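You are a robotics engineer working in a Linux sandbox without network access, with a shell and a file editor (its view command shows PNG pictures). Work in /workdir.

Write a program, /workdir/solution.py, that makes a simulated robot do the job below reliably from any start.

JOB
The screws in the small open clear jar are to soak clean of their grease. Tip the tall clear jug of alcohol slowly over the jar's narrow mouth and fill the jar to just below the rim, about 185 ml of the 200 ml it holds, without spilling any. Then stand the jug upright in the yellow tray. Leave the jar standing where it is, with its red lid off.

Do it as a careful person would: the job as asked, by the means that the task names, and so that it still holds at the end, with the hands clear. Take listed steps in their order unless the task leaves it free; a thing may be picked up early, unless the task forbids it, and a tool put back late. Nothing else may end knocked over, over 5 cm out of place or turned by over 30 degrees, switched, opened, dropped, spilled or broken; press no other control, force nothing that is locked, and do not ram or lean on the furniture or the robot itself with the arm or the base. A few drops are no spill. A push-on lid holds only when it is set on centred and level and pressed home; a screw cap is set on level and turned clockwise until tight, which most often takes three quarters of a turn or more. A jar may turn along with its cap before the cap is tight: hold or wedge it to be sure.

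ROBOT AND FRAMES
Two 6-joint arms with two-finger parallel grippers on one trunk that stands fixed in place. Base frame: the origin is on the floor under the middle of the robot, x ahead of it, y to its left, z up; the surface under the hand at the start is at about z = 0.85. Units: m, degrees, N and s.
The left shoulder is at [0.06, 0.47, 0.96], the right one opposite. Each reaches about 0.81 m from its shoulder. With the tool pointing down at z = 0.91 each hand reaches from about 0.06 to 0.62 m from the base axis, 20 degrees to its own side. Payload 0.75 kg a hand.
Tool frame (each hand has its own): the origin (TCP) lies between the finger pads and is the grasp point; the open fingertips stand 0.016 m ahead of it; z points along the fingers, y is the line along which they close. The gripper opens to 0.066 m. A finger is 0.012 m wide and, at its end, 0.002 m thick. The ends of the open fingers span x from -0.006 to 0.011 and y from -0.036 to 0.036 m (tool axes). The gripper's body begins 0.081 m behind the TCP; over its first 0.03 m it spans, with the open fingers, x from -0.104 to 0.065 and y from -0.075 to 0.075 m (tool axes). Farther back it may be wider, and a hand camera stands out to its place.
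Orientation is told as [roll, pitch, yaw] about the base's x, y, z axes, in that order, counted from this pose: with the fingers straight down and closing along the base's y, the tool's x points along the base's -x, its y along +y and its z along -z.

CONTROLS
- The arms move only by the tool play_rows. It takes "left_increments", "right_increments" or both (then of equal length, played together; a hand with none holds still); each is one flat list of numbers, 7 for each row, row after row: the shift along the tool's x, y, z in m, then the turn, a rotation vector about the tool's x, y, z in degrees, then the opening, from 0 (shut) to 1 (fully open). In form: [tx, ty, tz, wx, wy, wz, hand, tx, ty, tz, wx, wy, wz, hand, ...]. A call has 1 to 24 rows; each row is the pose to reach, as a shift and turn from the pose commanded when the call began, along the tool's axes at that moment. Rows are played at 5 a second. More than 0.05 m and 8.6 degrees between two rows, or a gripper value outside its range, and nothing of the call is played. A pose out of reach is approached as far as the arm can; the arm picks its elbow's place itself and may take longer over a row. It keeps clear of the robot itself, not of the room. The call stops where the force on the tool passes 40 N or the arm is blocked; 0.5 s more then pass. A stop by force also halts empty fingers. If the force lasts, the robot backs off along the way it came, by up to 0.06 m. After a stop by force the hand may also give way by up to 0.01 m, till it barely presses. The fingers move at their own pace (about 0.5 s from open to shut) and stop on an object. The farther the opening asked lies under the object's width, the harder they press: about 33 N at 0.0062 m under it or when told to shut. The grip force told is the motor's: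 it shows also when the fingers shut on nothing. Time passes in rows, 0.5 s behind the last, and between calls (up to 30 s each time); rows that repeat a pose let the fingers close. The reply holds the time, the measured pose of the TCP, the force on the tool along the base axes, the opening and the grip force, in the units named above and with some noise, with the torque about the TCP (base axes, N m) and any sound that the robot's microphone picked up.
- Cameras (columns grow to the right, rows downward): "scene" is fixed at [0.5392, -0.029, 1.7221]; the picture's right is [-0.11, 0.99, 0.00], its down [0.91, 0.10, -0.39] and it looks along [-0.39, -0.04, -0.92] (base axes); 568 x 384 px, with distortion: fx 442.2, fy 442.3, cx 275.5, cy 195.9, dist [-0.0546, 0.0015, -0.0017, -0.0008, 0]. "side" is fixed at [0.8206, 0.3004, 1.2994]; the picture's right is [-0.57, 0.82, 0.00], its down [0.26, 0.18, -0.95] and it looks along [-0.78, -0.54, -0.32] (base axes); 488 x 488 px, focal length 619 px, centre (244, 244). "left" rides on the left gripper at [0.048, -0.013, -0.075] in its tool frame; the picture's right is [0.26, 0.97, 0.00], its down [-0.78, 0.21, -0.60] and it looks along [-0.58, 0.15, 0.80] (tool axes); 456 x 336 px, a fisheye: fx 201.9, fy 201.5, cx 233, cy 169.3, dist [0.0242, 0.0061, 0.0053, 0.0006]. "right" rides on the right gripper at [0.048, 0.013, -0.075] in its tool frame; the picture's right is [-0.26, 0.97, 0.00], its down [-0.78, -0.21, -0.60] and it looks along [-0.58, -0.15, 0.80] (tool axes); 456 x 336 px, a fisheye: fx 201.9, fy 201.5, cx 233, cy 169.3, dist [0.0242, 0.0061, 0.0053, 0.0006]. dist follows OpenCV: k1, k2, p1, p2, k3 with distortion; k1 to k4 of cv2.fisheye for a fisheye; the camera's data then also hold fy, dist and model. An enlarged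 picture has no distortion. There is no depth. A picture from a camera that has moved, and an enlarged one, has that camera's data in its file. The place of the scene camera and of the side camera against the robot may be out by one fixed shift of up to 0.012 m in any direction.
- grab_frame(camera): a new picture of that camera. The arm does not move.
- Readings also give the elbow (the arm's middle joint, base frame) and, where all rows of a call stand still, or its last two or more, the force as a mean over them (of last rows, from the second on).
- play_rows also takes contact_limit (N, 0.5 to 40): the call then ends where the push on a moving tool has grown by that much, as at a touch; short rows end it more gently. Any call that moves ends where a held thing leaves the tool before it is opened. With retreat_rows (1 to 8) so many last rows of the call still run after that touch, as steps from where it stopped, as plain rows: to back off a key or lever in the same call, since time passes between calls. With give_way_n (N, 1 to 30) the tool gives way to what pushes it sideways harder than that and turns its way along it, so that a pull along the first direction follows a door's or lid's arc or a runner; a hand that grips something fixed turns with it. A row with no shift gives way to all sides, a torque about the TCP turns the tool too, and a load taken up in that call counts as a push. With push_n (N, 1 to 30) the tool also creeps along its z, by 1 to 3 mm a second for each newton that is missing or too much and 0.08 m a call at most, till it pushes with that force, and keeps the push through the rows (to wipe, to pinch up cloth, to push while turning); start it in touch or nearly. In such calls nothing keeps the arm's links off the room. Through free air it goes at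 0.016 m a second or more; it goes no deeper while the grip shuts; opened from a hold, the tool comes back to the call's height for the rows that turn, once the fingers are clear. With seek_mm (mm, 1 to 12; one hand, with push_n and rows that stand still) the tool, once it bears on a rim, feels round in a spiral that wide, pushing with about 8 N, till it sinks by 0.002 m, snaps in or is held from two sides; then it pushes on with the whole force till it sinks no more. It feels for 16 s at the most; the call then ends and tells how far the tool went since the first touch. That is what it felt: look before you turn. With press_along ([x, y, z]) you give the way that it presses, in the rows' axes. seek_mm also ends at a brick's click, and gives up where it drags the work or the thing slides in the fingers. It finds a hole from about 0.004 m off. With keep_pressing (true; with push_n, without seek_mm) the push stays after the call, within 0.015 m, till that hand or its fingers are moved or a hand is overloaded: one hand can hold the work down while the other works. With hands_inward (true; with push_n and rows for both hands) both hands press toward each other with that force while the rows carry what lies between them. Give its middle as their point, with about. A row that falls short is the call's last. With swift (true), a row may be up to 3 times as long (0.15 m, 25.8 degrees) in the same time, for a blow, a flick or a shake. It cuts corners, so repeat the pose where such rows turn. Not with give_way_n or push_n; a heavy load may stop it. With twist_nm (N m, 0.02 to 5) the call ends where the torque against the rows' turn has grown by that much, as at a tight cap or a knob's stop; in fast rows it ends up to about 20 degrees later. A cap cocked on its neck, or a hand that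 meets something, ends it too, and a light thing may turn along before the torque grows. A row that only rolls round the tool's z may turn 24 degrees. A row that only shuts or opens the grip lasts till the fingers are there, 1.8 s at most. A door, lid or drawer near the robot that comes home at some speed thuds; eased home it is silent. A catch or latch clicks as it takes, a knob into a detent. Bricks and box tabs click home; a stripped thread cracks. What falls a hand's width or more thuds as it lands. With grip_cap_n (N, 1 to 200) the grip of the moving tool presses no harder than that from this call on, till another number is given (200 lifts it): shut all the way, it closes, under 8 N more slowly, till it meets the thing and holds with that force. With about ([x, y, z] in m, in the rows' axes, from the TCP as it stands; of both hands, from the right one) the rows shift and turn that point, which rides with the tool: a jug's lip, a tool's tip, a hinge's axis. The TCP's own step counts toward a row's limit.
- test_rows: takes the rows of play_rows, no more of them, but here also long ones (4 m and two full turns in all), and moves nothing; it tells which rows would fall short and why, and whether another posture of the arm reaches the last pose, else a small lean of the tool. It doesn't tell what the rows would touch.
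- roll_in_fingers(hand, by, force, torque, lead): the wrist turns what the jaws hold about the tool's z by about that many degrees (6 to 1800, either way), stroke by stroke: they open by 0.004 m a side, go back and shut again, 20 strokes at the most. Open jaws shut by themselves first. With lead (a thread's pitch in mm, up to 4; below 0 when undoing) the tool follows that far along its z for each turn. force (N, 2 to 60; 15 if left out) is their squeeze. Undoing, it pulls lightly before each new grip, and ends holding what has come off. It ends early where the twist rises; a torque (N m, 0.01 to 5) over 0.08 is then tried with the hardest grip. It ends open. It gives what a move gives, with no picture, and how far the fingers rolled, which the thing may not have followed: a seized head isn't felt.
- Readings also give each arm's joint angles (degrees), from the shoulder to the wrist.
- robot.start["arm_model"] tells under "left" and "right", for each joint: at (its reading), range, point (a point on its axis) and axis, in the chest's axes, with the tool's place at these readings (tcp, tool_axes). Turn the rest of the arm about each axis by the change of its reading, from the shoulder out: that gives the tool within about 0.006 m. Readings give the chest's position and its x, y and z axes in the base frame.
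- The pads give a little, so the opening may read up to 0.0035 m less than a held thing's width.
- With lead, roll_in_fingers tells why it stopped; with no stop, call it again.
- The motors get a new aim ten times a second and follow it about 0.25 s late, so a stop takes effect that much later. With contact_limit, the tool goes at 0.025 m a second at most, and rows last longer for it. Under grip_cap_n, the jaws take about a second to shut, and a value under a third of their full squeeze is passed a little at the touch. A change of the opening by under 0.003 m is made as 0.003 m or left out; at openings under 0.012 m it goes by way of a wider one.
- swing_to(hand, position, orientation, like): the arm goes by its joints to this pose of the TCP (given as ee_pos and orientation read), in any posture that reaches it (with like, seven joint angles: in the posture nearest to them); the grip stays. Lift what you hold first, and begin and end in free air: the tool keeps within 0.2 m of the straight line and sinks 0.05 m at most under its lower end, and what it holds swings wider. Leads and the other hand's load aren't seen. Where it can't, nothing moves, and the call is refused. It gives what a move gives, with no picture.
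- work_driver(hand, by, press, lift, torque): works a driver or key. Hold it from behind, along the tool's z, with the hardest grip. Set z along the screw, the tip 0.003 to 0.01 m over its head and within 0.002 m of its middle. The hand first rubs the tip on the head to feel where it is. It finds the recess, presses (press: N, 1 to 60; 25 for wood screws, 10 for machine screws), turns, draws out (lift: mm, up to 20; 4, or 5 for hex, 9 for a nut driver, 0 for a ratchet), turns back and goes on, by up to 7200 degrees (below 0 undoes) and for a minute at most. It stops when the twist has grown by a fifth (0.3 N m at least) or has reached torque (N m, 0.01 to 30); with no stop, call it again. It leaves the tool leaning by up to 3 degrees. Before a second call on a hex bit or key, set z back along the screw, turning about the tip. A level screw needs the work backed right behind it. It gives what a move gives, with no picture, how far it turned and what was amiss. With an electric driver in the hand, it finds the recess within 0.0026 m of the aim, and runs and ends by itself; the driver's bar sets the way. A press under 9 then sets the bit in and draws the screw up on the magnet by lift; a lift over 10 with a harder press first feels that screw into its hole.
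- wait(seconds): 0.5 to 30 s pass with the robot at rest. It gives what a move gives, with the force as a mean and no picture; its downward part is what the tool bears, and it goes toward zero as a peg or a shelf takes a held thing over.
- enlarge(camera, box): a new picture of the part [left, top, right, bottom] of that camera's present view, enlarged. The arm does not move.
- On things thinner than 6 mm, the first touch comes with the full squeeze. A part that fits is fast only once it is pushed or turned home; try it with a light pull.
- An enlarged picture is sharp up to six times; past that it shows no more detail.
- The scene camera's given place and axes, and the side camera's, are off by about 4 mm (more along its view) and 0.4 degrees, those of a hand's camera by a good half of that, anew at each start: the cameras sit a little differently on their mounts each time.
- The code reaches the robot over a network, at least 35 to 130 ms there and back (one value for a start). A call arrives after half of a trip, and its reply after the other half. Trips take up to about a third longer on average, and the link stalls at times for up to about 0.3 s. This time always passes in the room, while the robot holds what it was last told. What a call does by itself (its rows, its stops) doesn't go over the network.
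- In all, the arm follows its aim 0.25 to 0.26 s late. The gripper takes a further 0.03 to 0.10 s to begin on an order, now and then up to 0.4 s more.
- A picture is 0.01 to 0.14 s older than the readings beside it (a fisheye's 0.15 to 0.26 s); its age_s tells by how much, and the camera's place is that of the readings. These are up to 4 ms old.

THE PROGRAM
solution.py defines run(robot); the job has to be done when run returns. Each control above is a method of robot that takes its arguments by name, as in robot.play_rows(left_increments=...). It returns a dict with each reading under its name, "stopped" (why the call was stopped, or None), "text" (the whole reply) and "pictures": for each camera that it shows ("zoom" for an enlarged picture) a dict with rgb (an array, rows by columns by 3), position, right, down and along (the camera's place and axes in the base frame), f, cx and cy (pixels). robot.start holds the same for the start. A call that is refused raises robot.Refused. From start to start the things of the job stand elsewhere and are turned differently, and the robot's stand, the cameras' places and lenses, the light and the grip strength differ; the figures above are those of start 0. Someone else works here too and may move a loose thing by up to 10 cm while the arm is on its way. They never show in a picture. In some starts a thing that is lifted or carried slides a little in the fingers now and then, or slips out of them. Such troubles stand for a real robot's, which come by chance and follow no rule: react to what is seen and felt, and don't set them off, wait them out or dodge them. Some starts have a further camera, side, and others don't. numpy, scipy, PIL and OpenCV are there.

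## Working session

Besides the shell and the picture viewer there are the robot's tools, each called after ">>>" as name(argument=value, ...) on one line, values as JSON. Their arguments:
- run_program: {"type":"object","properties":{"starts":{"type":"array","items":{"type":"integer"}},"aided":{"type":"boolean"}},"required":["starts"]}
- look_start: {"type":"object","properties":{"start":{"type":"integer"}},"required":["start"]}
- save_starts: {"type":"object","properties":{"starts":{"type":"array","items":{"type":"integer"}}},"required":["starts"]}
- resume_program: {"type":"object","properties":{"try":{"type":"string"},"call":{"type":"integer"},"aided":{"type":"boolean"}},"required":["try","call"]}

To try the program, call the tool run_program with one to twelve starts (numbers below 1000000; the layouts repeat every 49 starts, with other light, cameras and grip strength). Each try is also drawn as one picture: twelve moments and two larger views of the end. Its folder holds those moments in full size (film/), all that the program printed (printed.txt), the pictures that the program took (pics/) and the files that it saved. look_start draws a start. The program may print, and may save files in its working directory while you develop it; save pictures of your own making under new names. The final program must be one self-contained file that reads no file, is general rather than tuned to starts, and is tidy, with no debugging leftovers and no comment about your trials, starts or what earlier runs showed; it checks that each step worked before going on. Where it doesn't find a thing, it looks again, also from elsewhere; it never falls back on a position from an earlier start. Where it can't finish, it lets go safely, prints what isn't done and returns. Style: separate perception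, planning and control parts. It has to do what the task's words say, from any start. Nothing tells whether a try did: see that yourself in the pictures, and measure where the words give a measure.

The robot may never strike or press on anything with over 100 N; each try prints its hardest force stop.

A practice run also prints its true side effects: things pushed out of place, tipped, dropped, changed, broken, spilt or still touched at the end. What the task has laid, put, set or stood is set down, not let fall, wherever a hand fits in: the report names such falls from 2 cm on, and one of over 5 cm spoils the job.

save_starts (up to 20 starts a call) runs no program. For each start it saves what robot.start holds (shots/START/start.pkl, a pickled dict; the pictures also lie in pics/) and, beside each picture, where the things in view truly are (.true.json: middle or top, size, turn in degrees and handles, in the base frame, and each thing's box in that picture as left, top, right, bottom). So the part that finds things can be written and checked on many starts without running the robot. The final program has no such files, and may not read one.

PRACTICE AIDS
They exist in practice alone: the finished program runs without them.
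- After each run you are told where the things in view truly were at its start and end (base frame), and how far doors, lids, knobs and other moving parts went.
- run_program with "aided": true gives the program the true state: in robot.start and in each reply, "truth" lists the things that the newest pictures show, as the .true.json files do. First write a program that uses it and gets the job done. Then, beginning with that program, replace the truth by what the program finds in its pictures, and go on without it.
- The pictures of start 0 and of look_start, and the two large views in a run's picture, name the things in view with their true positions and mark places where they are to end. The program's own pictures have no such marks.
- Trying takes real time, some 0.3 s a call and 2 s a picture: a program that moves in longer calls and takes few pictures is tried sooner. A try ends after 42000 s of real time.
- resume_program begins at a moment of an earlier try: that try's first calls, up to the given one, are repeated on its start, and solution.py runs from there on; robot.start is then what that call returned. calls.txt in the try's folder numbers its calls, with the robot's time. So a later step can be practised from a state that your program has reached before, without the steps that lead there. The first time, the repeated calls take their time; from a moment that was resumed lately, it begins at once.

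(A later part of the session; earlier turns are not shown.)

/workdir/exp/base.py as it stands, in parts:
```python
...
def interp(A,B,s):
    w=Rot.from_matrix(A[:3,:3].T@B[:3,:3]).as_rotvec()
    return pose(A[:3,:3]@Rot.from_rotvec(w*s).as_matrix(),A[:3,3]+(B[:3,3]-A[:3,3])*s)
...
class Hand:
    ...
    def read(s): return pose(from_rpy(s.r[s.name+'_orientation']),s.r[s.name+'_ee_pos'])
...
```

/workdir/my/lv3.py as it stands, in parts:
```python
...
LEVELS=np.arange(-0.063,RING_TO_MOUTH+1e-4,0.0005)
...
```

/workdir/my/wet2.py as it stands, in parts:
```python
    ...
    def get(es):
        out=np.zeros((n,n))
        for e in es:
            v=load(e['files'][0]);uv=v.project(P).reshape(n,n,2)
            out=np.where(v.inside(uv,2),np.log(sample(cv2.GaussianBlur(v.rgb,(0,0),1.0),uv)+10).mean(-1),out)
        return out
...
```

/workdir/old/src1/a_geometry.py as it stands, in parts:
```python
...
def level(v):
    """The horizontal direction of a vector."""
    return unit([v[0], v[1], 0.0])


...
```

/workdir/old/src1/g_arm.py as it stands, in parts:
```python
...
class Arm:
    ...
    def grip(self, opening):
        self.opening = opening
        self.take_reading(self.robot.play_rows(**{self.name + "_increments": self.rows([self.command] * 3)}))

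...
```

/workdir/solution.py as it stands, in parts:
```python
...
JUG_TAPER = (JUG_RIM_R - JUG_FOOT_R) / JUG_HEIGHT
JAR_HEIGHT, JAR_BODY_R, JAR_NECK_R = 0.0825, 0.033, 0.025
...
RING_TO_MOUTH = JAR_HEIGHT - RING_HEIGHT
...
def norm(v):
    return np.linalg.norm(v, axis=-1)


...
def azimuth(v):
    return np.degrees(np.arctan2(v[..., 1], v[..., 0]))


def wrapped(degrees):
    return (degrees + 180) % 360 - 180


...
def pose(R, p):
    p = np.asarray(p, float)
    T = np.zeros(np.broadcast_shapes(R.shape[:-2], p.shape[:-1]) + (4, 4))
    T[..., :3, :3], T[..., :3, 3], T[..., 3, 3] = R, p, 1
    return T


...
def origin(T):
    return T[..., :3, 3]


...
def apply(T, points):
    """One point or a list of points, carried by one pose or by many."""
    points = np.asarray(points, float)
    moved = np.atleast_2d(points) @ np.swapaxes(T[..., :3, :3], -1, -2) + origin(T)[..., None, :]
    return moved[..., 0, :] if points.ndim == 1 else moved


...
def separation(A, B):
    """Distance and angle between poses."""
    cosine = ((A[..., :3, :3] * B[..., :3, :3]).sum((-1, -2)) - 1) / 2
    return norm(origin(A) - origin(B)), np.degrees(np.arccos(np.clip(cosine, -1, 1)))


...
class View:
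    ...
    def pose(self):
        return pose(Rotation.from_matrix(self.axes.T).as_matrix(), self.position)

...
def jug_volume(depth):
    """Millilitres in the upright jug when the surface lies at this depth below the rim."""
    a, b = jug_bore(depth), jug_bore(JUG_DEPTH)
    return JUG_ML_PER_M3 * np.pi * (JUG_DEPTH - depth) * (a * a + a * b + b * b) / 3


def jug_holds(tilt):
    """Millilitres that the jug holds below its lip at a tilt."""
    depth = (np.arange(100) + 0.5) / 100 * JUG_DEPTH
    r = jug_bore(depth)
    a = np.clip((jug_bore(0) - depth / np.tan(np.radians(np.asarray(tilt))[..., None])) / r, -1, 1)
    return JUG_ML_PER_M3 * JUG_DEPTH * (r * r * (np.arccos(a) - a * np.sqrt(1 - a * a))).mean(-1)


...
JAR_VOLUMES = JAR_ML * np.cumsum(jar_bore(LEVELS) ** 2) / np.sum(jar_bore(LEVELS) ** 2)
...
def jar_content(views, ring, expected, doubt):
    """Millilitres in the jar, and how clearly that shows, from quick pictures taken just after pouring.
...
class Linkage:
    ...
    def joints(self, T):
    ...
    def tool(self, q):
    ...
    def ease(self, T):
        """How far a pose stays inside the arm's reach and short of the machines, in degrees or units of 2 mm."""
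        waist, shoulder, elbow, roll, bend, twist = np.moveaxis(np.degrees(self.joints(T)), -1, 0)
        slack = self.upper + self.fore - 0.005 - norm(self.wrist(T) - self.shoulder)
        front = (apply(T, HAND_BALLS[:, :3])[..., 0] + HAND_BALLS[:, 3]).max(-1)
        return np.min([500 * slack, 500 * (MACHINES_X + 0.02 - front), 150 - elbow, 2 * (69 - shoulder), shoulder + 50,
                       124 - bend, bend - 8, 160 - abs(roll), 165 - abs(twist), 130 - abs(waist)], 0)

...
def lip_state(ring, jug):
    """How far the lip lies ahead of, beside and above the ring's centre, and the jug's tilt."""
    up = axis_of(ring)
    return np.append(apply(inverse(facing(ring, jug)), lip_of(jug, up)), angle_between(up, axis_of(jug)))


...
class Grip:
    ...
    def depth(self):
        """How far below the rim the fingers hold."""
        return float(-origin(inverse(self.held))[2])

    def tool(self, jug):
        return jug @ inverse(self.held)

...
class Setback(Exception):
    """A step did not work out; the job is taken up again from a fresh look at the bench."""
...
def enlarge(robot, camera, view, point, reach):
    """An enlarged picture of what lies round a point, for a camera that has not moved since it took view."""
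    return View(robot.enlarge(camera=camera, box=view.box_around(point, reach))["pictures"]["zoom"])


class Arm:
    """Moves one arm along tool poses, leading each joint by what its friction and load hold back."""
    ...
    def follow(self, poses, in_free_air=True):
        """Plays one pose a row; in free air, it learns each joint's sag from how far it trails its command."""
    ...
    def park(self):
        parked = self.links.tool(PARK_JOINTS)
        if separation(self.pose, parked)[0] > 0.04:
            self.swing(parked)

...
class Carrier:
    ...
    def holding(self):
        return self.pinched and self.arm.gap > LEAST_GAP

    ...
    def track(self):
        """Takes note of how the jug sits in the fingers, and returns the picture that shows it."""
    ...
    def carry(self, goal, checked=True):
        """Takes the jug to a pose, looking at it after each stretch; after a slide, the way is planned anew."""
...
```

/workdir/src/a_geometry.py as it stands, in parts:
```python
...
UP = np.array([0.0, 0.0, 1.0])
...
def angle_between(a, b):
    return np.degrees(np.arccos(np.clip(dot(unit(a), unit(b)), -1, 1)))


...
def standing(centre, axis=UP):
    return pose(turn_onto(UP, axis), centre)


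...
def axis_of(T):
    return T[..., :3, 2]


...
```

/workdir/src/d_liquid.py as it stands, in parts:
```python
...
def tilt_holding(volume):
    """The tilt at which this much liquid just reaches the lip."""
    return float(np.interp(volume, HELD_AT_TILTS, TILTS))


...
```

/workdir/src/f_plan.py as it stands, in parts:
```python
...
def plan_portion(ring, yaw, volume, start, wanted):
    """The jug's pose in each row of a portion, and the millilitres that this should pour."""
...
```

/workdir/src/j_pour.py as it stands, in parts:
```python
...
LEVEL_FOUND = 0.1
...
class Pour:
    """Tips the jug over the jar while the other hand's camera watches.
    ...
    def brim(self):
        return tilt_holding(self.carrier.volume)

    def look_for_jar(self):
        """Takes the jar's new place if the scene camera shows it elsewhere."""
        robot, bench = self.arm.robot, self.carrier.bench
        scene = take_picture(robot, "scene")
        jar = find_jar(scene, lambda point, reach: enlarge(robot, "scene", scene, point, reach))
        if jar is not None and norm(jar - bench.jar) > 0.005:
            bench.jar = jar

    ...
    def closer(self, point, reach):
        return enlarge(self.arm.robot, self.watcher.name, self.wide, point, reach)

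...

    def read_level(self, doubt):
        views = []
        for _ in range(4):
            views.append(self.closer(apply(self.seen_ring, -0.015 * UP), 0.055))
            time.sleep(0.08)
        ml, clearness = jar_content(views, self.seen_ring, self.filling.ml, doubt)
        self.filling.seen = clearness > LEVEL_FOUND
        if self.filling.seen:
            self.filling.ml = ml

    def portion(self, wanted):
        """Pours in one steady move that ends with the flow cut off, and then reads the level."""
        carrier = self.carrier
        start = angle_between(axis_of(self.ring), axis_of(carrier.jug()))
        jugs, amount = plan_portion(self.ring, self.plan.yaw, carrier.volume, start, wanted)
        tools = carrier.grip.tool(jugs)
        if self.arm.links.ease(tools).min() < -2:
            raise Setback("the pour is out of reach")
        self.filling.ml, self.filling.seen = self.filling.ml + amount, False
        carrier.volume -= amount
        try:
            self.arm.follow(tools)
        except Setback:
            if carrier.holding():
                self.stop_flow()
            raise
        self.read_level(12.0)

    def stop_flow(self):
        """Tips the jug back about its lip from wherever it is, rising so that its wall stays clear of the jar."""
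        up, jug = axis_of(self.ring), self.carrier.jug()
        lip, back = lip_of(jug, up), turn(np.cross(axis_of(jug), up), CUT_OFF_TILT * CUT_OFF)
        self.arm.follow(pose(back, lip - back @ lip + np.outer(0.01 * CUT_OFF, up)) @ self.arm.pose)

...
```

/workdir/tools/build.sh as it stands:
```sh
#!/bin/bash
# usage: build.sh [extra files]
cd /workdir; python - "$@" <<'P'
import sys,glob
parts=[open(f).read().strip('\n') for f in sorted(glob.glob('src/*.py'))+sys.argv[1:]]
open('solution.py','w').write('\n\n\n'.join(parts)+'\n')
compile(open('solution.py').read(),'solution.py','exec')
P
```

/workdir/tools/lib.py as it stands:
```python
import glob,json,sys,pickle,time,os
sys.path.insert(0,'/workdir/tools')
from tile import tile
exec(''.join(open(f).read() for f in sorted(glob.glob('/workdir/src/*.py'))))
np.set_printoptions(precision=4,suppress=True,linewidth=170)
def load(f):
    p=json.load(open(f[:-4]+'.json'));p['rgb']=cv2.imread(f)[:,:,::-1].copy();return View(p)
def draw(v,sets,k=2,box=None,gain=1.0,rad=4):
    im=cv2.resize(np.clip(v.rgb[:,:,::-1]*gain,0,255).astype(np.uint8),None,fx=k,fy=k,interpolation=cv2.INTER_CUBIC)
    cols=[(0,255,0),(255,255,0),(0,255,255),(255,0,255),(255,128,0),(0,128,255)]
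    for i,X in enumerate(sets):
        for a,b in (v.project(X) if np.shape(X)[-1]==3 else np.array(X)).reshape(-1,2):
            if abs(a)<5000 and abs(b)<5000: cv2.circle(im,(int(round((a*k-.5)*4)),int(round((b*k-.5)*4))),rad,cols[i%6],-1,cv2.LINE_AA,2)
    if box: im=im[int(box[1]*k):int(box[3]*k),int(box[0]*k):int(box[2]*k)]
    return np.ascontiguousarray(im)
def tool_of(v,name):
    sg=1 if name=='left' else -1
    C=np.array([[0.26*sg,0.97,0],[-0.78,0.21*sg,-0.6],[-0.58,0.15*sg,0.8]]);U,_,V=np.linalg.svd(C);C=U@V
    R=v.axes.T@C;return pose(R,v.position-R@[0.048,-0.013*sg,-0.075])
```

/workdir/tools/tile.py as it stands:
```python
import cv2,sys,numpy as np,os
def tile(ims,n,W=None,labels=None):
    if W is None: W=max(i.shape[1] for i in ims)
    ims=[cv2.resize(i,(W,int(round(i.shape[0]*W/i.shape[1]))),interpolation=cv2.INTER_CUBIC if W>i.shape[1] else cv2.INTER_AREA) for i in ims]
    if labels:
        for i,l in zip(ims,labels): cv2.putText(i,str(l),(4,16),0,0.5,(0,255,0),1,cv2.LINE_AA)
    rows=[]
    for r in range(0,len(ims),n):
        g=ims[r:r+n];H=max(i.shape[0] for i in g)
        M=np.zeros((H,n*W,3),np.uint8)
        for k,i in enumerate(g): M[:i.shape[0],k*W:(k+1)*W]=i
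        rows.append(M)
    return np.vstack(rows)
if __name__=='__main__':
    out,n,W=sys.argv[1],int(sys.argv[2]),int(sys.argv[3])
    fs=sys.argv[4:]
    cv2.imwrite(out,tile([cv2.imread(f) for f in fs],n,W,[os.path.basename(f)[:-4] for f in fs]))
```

```bash
cd /workdir; cat > my/t14.py <<'E'
exec(open('tools/lib.py').read())
ring=standing(np.array([0.4,0,0.917]))
for V in (220,240,270,300,330):
    b=tilt_holding(V);start=b-2;tot=0;vol=V
    for goal in (120,184):
        jugs,a=plan_portion(ring,0.0,vol,start,goal-tot)
        t=angle_between(axis_of(jugs),UP)
        print(V,'brim %.1f'%tilt_holding(vol),'start %.1f'%start,'amount %.0f'%a,len(t),np.round(t,1))
        tot+=a;vol-=a;start=t[-1]
E
python my/t14.py; cat exp/sweep1.py | head -80; grep -h "V [0-9]* *(" runs/009*/log.txt runs/010*/log.txt | grep reach_for | awk '{print $(NF-1)}' | sort -n | tr '\n' ' '
```

```text
220 brim 59.6 start 57.6 amount 120 24 [59.2 60.8 62.4 63.8 64.6 65.4 66.2 67.  67.8 68.6 69.4 70.2 71.  71.8 72.6 73.4 74.2 75.1 75.9 76.7 75.  71.2 67.3 65.7]
220 brim 71.4 start 65.7 amount 63 21 [67.2 68.8 70.4 72.  73.6 75.2 76.1 76.9 77.7 78.5 79.2 80.  80.8 81.6 82.4 83.2 84.  82.4 78.5 74.6 73. ]
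240 brim 57.7 start 55.7 amount 120 24 [57.3 58.9 60.5 61.9 62.7 63.5 64.3 65.1 65.9 66.6 67.4 68.2 69.  69.8 70.6 71.4 72.2 73.  73.8 74.6 73.  69.1 65.2 63.6]
240 brim 69.2 start 63.6 amount 64 20 [65.2 66.9 68.5 70.2 71.8 73.4 74.2 75.  75.8 76.7 77.5 78.3 79.1 79.9 80.8 81.6 80.  76.1 72.2 70.6]
270 brim 54.7 start 52.7 amount 120 24 [54.3 55.9 57.5 58.9 59.7 60.5 61.3 62.1 62.9 63.7 64.5 65.3 66.1 66.9 67.7 68.5 69.3 70.1 70.9 71.7 70.  66.2 62.3 60.7]
270 brim 66.2 start 60.7 amount 64 20 [62.2 63.8 65.4 67.  68.5 70.1 70.9 71.7 72.5 73.3 74.1 74.9 75.7 76.5 77.2 78.  76.4 72.5 68.6 67. ]
300 brim 51.3 start 49.3 amount 120 24 [50.9 52.6 54.3 55.6 56.4 57.3 58.1 58.9 59.7 60.6 61.4 62.2 63.1 63.9 64.7 65.6 66.4 67.2 68.  68.9 67.3 63.4 59.5 57.9]
300 brim 63.3 start 57.9 amount 64 19 [59.5 61.2 62.8 64.5 66.1 67.5 68.4 69.2 70.  70.8 71.6 72.5 73.3 74.1 74.9 73.3 69.4 65.6 63.9]
330 brim 47.3 start 45.3 amount 120 24 [47.1 48.9 50.7 51.9 52.8 53.7 54.6 55.5 56.4 57.3 58.1 59.  59.9 60.8 61.7 62.6 63.5 64.4 65.3 66.2 64.6 60.7 56.8 55.2]
330 brim 60.5 start 55.2 amount 64 19 [56.8 58.4 60.  61.6 63.2 64.7 65.5 66.3 67.1 67.9 68.7 69.5 70.3 71.1 71.9 70.3 66.4 62.6 60.9]
# ---- sweep of pour styles
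def outflow(volume,tilt):
    over=tilt-tilt_holding(volume)
    return max(over*over-4,0) if over>0 else 0.0
STYLES=[ # name, onset rate, rate, ahead at brim+3/+9/+17, clearance, target, rows per call, extra pictures
 ('A',2,2,(6,0,-6),3,165,24,0),
 ('B',4,4,(3,-4,-8),3,165,24,0),
 ('C',6,6,(0,-6,-10),3,165,24,0),
 ('D',1,1,(6,3,0),3,165,24,0),
 ('E',8,2,(4,0,-4),3,165,24,0),
 ('F',2,2,(6,0,-6),10,165,24,0),
 ('G',2,2,(6,0,-6),0.5,165,24,0),
 ('H',2,2,(0,0,0),3,165,24,0),
 ('I',4,4,(2,0,-2),3,165,24,0),
 ('J',2,2,(6,0,-6),3,35,24,0),
 ('K',6,6,(4,0,-6),3,35,24,0),
 ('L',2,2,(6,0,-6),3,60,4,3),
]
name,R0,R1,AH,CL,TARGET,NROWS,PICS=STYLES[(START//49)%12]
AIM_AHEAD=[a/1000 for a in AH];WALL_CLEARANCE=CL/1000
log('style',STYLES[(START//49)%12])
def back_rows(t): return list(t-11*eased(4))
def flowed(v,t0,tilts):
    for t in tilts:
        for k in range(4): v-=0.05*outflow(v,t0+(t-t0)*(k+1)/4)
        t0=t
    return v
def _fill(p):
    v=p.carrier.volume;robot=p.arm.robot
    while True:
        tilts=[];t=p.tilt;done=False
        while len(tilts)<NROWS:
            n=t+0.2*(R0 if t<p.brim+6 else R1)
            v2=flowed(v,t,[n])
            if p.total_ml-flowed(v2,n,back_rows(n))>TARGET or n>LAST_TILT: done=True;break
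            tilts.append(n);t=n;v=v2
        poses=list(pouring_pose(p.ring,p.plan.yaw,np.array(tilts),p.brim)) if tilts else []
        if done:
            b=np.array(back_rows(t));back=list(pouring_pose(p.ring,p.plan.yaw,b,p.brim+b-t,0.004*eased(4)))
            if len(poses)>20: p.arm.follow(p.carrier.grip.tool(np.array(poses)));poses=[];log('split')
            keep('rows',start=p.tilt,tilts=tilts+list(b))
            p.arm.follow(p.carrier.grip.tool(np.array(poses+back)));v=flowed(v,t,b)
            log('cut at %.1f model %.0f'%(t,p.total_ml-v));p.measure();break
        keep('rows',start=p.tilt,tilts=tilts)
        p.arm.follow(p.carrier.grip.tool(np.array(poses)));p.measure()
        if p.tilt>p.brim:
            for k in range(PICS): p.closer(apply(p.seen_ring,0.02*UP),0.04);keep('level',ring=p.seen_ring,ff=p.total_ml-v)
        v=flowed(v,t,[t]*(5+2*PICS));log('model %.0f'%(p.total_ml-v))
    robot.wait(seconds=1.0)
    p.closer(apply(p.seen_ring,-0.01*UP),0.055);keep('level',ring=p.seen_ring,ff=p.total_ml-v)
def _prun(p):
    p.take_places()
    try: p.line_up();_fill(p)
    except Setback:
        if p.carrier.holding: p.stop_flow();p.withdraw()
        raise
    p.withdraw()
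Pour.run=_prun
MOST_LEGS=4
76 91 211 239 242 244 244 246 249 258 260 263 265 265 272 272 272 275 275 275 275 275 275 275 275 275 277 277 277 277 279 279 279 286 286 286 286 289 289 289 289 289 289 291 291 291 291 294 294 294 296 301 301 
```

```bash
cd /workdir; python - <<'E'
import re
p='src/j_pour.py';s=open(p).read()
s=s.replace("if jar is not None and norm(jar - bench.jar) > 0.005:","if jar is not None and 0.005 < norm(jar - bench.jar) < 0.13:")
old=s[s.index("    def portion(self, wanted):"):s.index("    def stop_flow(self):")]
new='''    def tilt(self):
        return angle_between(axis_of(self.ring), axis_of(self.carrier.jug()))

    def take_stock(self, amount, doubt):
        """Books an amount as poured, and puts that right by the level that the watching camera shows."""
        self.carrier.volume -= amount
        self.filling.ml += amount
        views = []
        for _ in range(4):
            views.append(self.closer(apply(self.seen_ring, -0.015 * UP), 0.055))
            time.sleep(0.08)
        ml, clearness = jar_content(views, self.seen_ring, self.filling.ml, doubt)
        self.filling.seen = clearness > LEVEL_FOUND
        if self.filling.seen:
            self.filling.ml = ml

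    def portion(self, wanted):
        """Pours in one steady move that ends with the flow cut off, and then reads the level."""
        carrier = self.carrier
        jugs, amount = plan_portion(self.ring, self.plan.yaw, carrier.volume, self.tilt(), wanted)
        tools = carrier.grip.tool(jugs)
        if self.arm.links.ease(tools).min() < -2:
            raise Setback("the pour is out of reach")
        try:
            self.arm.follow(tools)
        except Setback:
            amount = max(carrier.volume - jug_holds(self.tilt()), 0.0)
            if carrier.holding():
                self.stop_flow()
            self.take_stock(amount, 40.0)
            raise
        self.take_stock(amount, 12.0)

'''
s=s.replace(old,new)
old=s[s.index("    def read_level(self, doubt):"):s.index("    def tilt(self):")]
s=s.replace(old,'')
open(p,'w').write(s)
E
cat > exp/dev3.py <<'E'
# ---- dev instrumentation
import time as _time, pickle as _pickle, os as _os, traceback as _tb
np.set_printoptions(precision=4,suppress=True,linewidth=200)
try: START=int(_os.getcwd().split('start')[-1])
except Exception: START=-1
_log=open('log.txt','w');_T=[0.0,0]
def log(*a):
    print('%5.1f #%d'%tuple(_T),*a,file=_log);_log.flush()
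def mm(v): return np.round(np.asarray(v)*1000,1)
def st(s): return '[%5.1f %5.1f %5.1f %5.1f]'%(s[0]*1e3,s[1]*1e3,s[2]*1e3-15.5,s[3])
class Logged:
    def __init__(s,robot): s._r=robot;s.start=robot.start;s.Refused=robot.Refused;s.t0=_time.time();s.last=robot.start
    def __getattr__(s,k):
        def call(**kw):
            r=getattr(s._r,k)(**kw);_T[1]+=1;s.last=r
            if r.get('t'): _T[0]=r['t']
            return r
        return call
def thing(r,name):
    for t in r.get('truth',[]):
        if t['name']==name: return t
def wrap(owner,name,after):
    f=owner[name] if isinstance(owner,dict) else getattr(owner,name)
    def g(*a,**k):
        t=_time.process_time()
        try: r=f(*a,**k)
        except Setback as e:
            log(name,'SETBACK',e);raise
        x=after(r,*a)
        if x is not None: log(name,x,'(%.2fs)'%(_time.process_time()-t))
        return r
    if isinstance(owner,dict): owner[name]=g
    else: setattr(owner,name,g)
G=globals();SAVE=[]
def keep(kind,**k):
    SAVE.append(dict(kind=kind,t=_T[0],n=_T[1],**k))
def dump(): _pickle.dump(SAVE,open('save.pkl','wb'))
def _wet(b,robot):
    for dx in (-0.07,0.07): enlarge(robot,'scene',b.overview,b.jar*[1,1,0]+[dx,0,0.85],0.085);keep('wet',jar=b.jar)
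    dump();return ''
wrap(G,'survey',lambda b,*a:_wet(b,a[0])+f'jug {mm(b.jug)} jar {mm(b.jar)} tray {mm(origin(b.tray))}')
wrap(G,'plan_leg',lambda l,*a:l and f'{l.name} lean {l.lean} pours {l.pours} tray {l.to_tray} cost {l.cost:.1f}')
wrap(G,'fit_jug',lambda r,v,g,*a:(keep('fit_jug',guess=g,fit=r[0],q=r[1]),None if not v.fisheye else f'{mm(origin(r[0])-origin(g))} lean {angle_between(axis_of(r[0]),axis_of(g)):.1f} q {r[1]:.2f}')[1])
wrap(G,'jug_surface',lambda r,v,j:(keep('surface',jug=j,r=r),f'{mm(r[0])} V {jug_volume(r[0]):.0f} score {r[1]:.2f}')[1])
wrap(G,'search_held_jug',lambda r,v,g,*a:f'{mm(origin(r[0])-origin(g))} q {r[1]:.2f}')
wrap(G,'find_tray',lambda r,v,*a:f'{mm(origin(r[0]))} share {r[1]:.2f} ')
wrap(Carrier,'track',lambda r,c:(keep('track',jug=c.jug(),tool=c.arm.pose),f'centre {mm(origin(c.grip.held))} axis {np.round(axis_of(c.grip.held),3)} depth {mm(c.grip.depth())} q {c.quality:.2f} gap {c.arm.gap} tilt {angle_between(axis_of(c.jug()),c.grip.up):.1f} '+str((thing(c.arm.robot.last,"alcohol jug") or {}).get("tilt","")))[1])
wrap(Carrier,'reach_for',lambda r,c,*a:f'offset {mm(c.offset)} up {c.grip.up} V {c.volume:.0f}')
wrap(Carrier,'set_down',lambda r,c,j:f'at {mm(r)} vs plan {mm(r+c.offset-origin(j))}')
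wrap(Carrier,'let_go',lambda r,c:'')
wrap(Arm,'follow',lambda r,a,p,*k:f'{a.name} n {len(p)} err {mm(origin(a.pose)-origin(p[-1]))} {separation(a.pose,p[-1])[1]:.1f} ease {a.links.ease(np.array(p)).min():.0f} z {a.pose[2,3]:.4f}')
wrap(Pour,'take_places',lambda r,p:f'yaw {p.plan.yaw} brim {p.brim():.1f} seen {mm(origin(p.seen_ring)-p.carrier.bench.jar)} {axis_of(p.seen_ring)} eye {wrapped(azimuth(p.wide.position-origin(p.seen_ring))-p.plan.yaw):.0f} {norm(p.wide.position-origin(p.seen_ring)):.2f}')
_M={}
def _side(r,p,reach):
    _M.clear();_M['exp']=lip_state(p.ring,p.carrier.jug());_M['obs']=r and r[0]
    keep('side',ring=p.seen_ring,exp=_M['exp'],obs=_M['obs'])
wrap(Pour,'sight_from_side',_side)
wrap(Pour,'offset_from_hand',lambda r,*a:_M.update(hand=r))
wrap(Pour,'offset_from_above',lambda r,*a:_M.update(above=r))
def _m(r,p,*a):
    jug=p.carrier.jug();s=lip_state(p.ring,jug)
    keep('measure',ring=p.seen_ring,state=s,jug=jug,myring=p.ring,**_M)
    sl=np.radians(90-s[3])-JUG_TAPER;c=(s[2]-RING_TO_MOUTH-(JAR_NECK_R+s[0])*np.tan(sl))*np.cos(sl)
    votes=' '.join(f'{k} '+('-' if _M[k] is None else '%.1f'%(_M[k]*1e3)) for k in('hand','above') if k in _M)
    return f'{int(r)} exp {st(_M["exp"])} obs {"-" if _M["obs"] is None else st(_M["obs"])} -> {st(s)} gap {c*1e3:.1f} {votes}'
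wrap(Pour,'measure',_m)
def _pp(r,ring,yaw,volume,start,wanted):
    t=angle_between(axis_of(ring),axis_of(r[0]));keep('portion',volume=volume,start=start,wanted=wanted,tilts=t,amount=r[1])
    return f'V {volume:.0f} brim {tilt_holding(volume):.1f} start {start:.1f} peak {t.max():.1f} rows {len(t)} amount {r[1]:.0f}'
wrap(G,'plan_portion',_pp)
wrap(G,'jar_content',lambda r,views,ring,exp,doubt:(keep('level',ring=ring,expected=exp,result=r,count=len(views)),dump(),f'expected {exp:.0f} seen {r[0]:.0f} level {np.interp(r[0],JAR_VOLUMES,LEVELS)*1e3:.1f} clear {r[1]:.2f}')[2])
wrap(G,'newly_yellow',lambda r,*a:'%.5f'%r)
def _withdraw(p):
    if p.carrier.holding() and p.ring is not None:
        p.carrier.track();log('tilt after %.1f'%p.tilt())
        p.carrier.carry(p.plan.stage,checked=False)
        p.closer(apply(p.seen_ring,-0.015*UP),0.055);keep('calm',ring=p.seen_ring)
    p.watcher.park()
Pour.withdraw=_withdraw
_play=Arm.play
def _p(a,c):
    q0=a.links.joints(a.pose);c0=a.links.joints(a.command);_play(a,c)
    SAVE.append(dict(kind='play',t=_T[0],n=_T[1],name=a.name,q0=q0,c0=c0,c=a.links.joints(np.array(c)),q=a.links.joints(a.pose),gap=a.gap,read=a.robot.last[a.name+'_joint angles'],force=a.robot.last[a.name+'_contact_force']))
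Arm.play=_p
_run=run
def run(robot):
    robot=Logged(robot)
    try: _run(robot)
    except Exception:
        log(_tb.format_exc());print(_tb.format_exc()[-600:])
    keep('end');dump();log('end real %.0f'%(_time.time()-robot.t0))
E
tools/build.sh exp/dev3.py; python -c "
import ast,sys,builtins
src=open('solution.py').read();t=ast.parse(src)
names={n.id for n in ast.walk(t) if isinstance(n,ast.Name) and isinstance(n.ctx,ast.Load)}
defs={n.id for n in ast.walk(t) if isinstance(n,ast.Name) and isinstance(n.ctx,ast.Store)}|{n.name for n in ast.walk(t) if isinstance(n,(ast.FunctionDef,ast.ClassDef))}|{n.arg for n in ast.walk(t) if isinstance(n,ast.arg)}|{(a.asname or a.name) for n in ast.walk(t) if isinstance(n,(ast.Import,ast.ImportFrom)) for a in n.names}|{n.name for n in ast.walk(t) if isinstance(n,ast.ExceptHandler)}
print('undefined',names-defs-set(dir(builtins)))
"; cat my/lv3.py my/w1.py my/wet2.py
```

```text
undefined set()
exec(open('/workdir/my/lv.py').read())
JAR_ML=200.0
LEVELS=np.arange(-0.063,RING_TO_MOUTH+1e-4,0.0005)
def jar_volume(level):
    filled=np.cumsum(jar_bore(LEVELS)**2)
    return np.interp(level,LEVELS,JAR_ML*filled/filled[-1])
def V(d): v=View.__new__(View);v.__dict__=d;return v
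D=[(r,e0,V(v0),[(e,V(v)) for e,v in rest]) for r,e0,v0,rest in pickle.load(open('my/levels.pkl','rb'))]
def rect(v,ring,k=2,x=0.036,lo=-0.075,hi=0.026):
    up=axis_of(ring);side=unit(np.cross(up,v.position-origin(ring)))
    xs=np.arange(-x,x,0.001/k);zs=np.arange(hi,lo,-0.001/k)
    P=origin(ring)+zs[:,None,None]*up+xs[None,:,None]*side
    uv=v.project(P)
    return sample(cv2.GaussianBlur(v.rgb,(0,0),0.35*v.pixels_per_metre(origin(ring))/1000),uv),v.inside(uv),P
def feats(v0,v,ring):
    (A,ia,P),(B,ib,_)=rect(v0,ring),rect(v,ring)
    A,B=np.log(A+20),np.log(B+20)
    k=np.ones((3,3),np.uint8)
    d=np.maximum(np.maximum(B-cv2.dilate(A,k),cv2.erode(A,k)-B),0)
    c=np.tanh(norm(d)/0.05)
    warm=lambda X:norm(X-X.mean(-1,keepdims=True))
    grey=np.tanh((warm(A)-warm(B))/0.06)
    g=lambda X:norm(np.roll(X,1,0)-np.roll(X,-1,0))
    tex=np.tanh(np.maximum(g(B)-cv2.dilate(g(A),k),0)/0.05)
    return np.exp(B)-20,c,grey,tex,warm(B),ia&ib
exec(open('/workdir/tools/runs.py').read())
# rectify: plane through the jar's axis, facing the camera
def rect(v,ring,k=10,x=0.04,lo=-0.075,hi=0.028):
    up=axis_of(ring);side=unit(np.cross(up,v.position-origin(ring)))
    xs=np.arange(-x,x,0.001/k);zs=np.arange(hi,lo,-0.001/k)
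    P=origin(ring)+zs[:,None,None]*up+xs[None,:,None]*side
    return sample(v.rgb,v.project(P)),xs,zs
ims=[]
for run in sys.argv[1:]:
  S=entries(run)
  e=[e for e in S if e['kind']=='level'][-1]
  v=load(e['files'][0])
  ring,sh=fit_ring(v,e['ring'],0.002,0.004,0.03)
  print(run,sh,(origin(ring)-origin(e['ring']))*1000,angle_between(axis_of(ring),axis_of(e['ring'])),90-angle_between(axis_of(ring),v.position-origin(ring)),norm(v.position-origin(ring)))
  im,xs,zs=rect(v,ring)
  im=np.clip(im[:,:,::-1]*170/np.percentile(im,80),0,255).astype(np.uint8).copy()
  for z in range(-70,26,5):
      y=int((0.028-z/1000)*10000);cv2.line(im,(0,y),(25,y),(0,255,0),1);cv2.putText(im,str(z),(28,y+4),0,0.45,(0,255,0));cv2.line(im,(775,y),(800,y),(0,255,0),1)
  for x in (-33,-30,-25,25,30,33):
      u=int((x+40)*10)
      for y in range(0,im.shape[0],50): cv2.line(im,(u,y),(u,y+8),(0,255,255),1)
  ims.append(im)
cv2.imwrite('my/a.png',np.hstack(ims))
exec(open('/workdir/tools/runs.py').read())
import re
ims=[];labs=[]
for run in sys.argv[3:]:
    S=[e for e in entries(run) if e['kind']=='wet']
    if len(S)<4: continue
    log=open(f'runs/{run}/log.txt').read()
    jar=S[0]['jar'];y=re.findall(r'take_places yaw (\S+)',log)
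    if not y: continue
    yaw=float(y[-1])
    s=np.arange(-0.15,0.15,0.0005);n=len(s)
    g=mesh(s,s,[0.0]);P=jar*[1,1,0]+0.85*UP+g[:,1:2]*heading(yaw)-g[:,0:1]*heading(yaw+90)
    def get(es):
        out=np.zeros((n,n))
        for e in es:
            v=load(e['files'][0]);uv=v.project(P).reshape(n,n,2)
            out=np.where(v.inside(uv,2),np.log(sample(cv2.GaussianBlur(v.rgb,(0,0),1.0),uv)+10).mean(-1),out)
        return out
    A,B=get(S[:2]),get(S[-2:])
    d=B-A;d-=np.median(d[A>0]);d[(A==0)|(B==0)]=0
    st=re.findall(r'style (.*)',log)
    ims.append(cv2.cvtColor(np.clip(128+d*900,0,255).astype(np.uint8),cv2.COLOR_GRAY2BGR));labs.append(run+' '+(st[0] if st else ''))
cv2.imwrite('my/a.png',tile(ims,int(sys.argv[1]),int(sys.argv[2]),labs))
```

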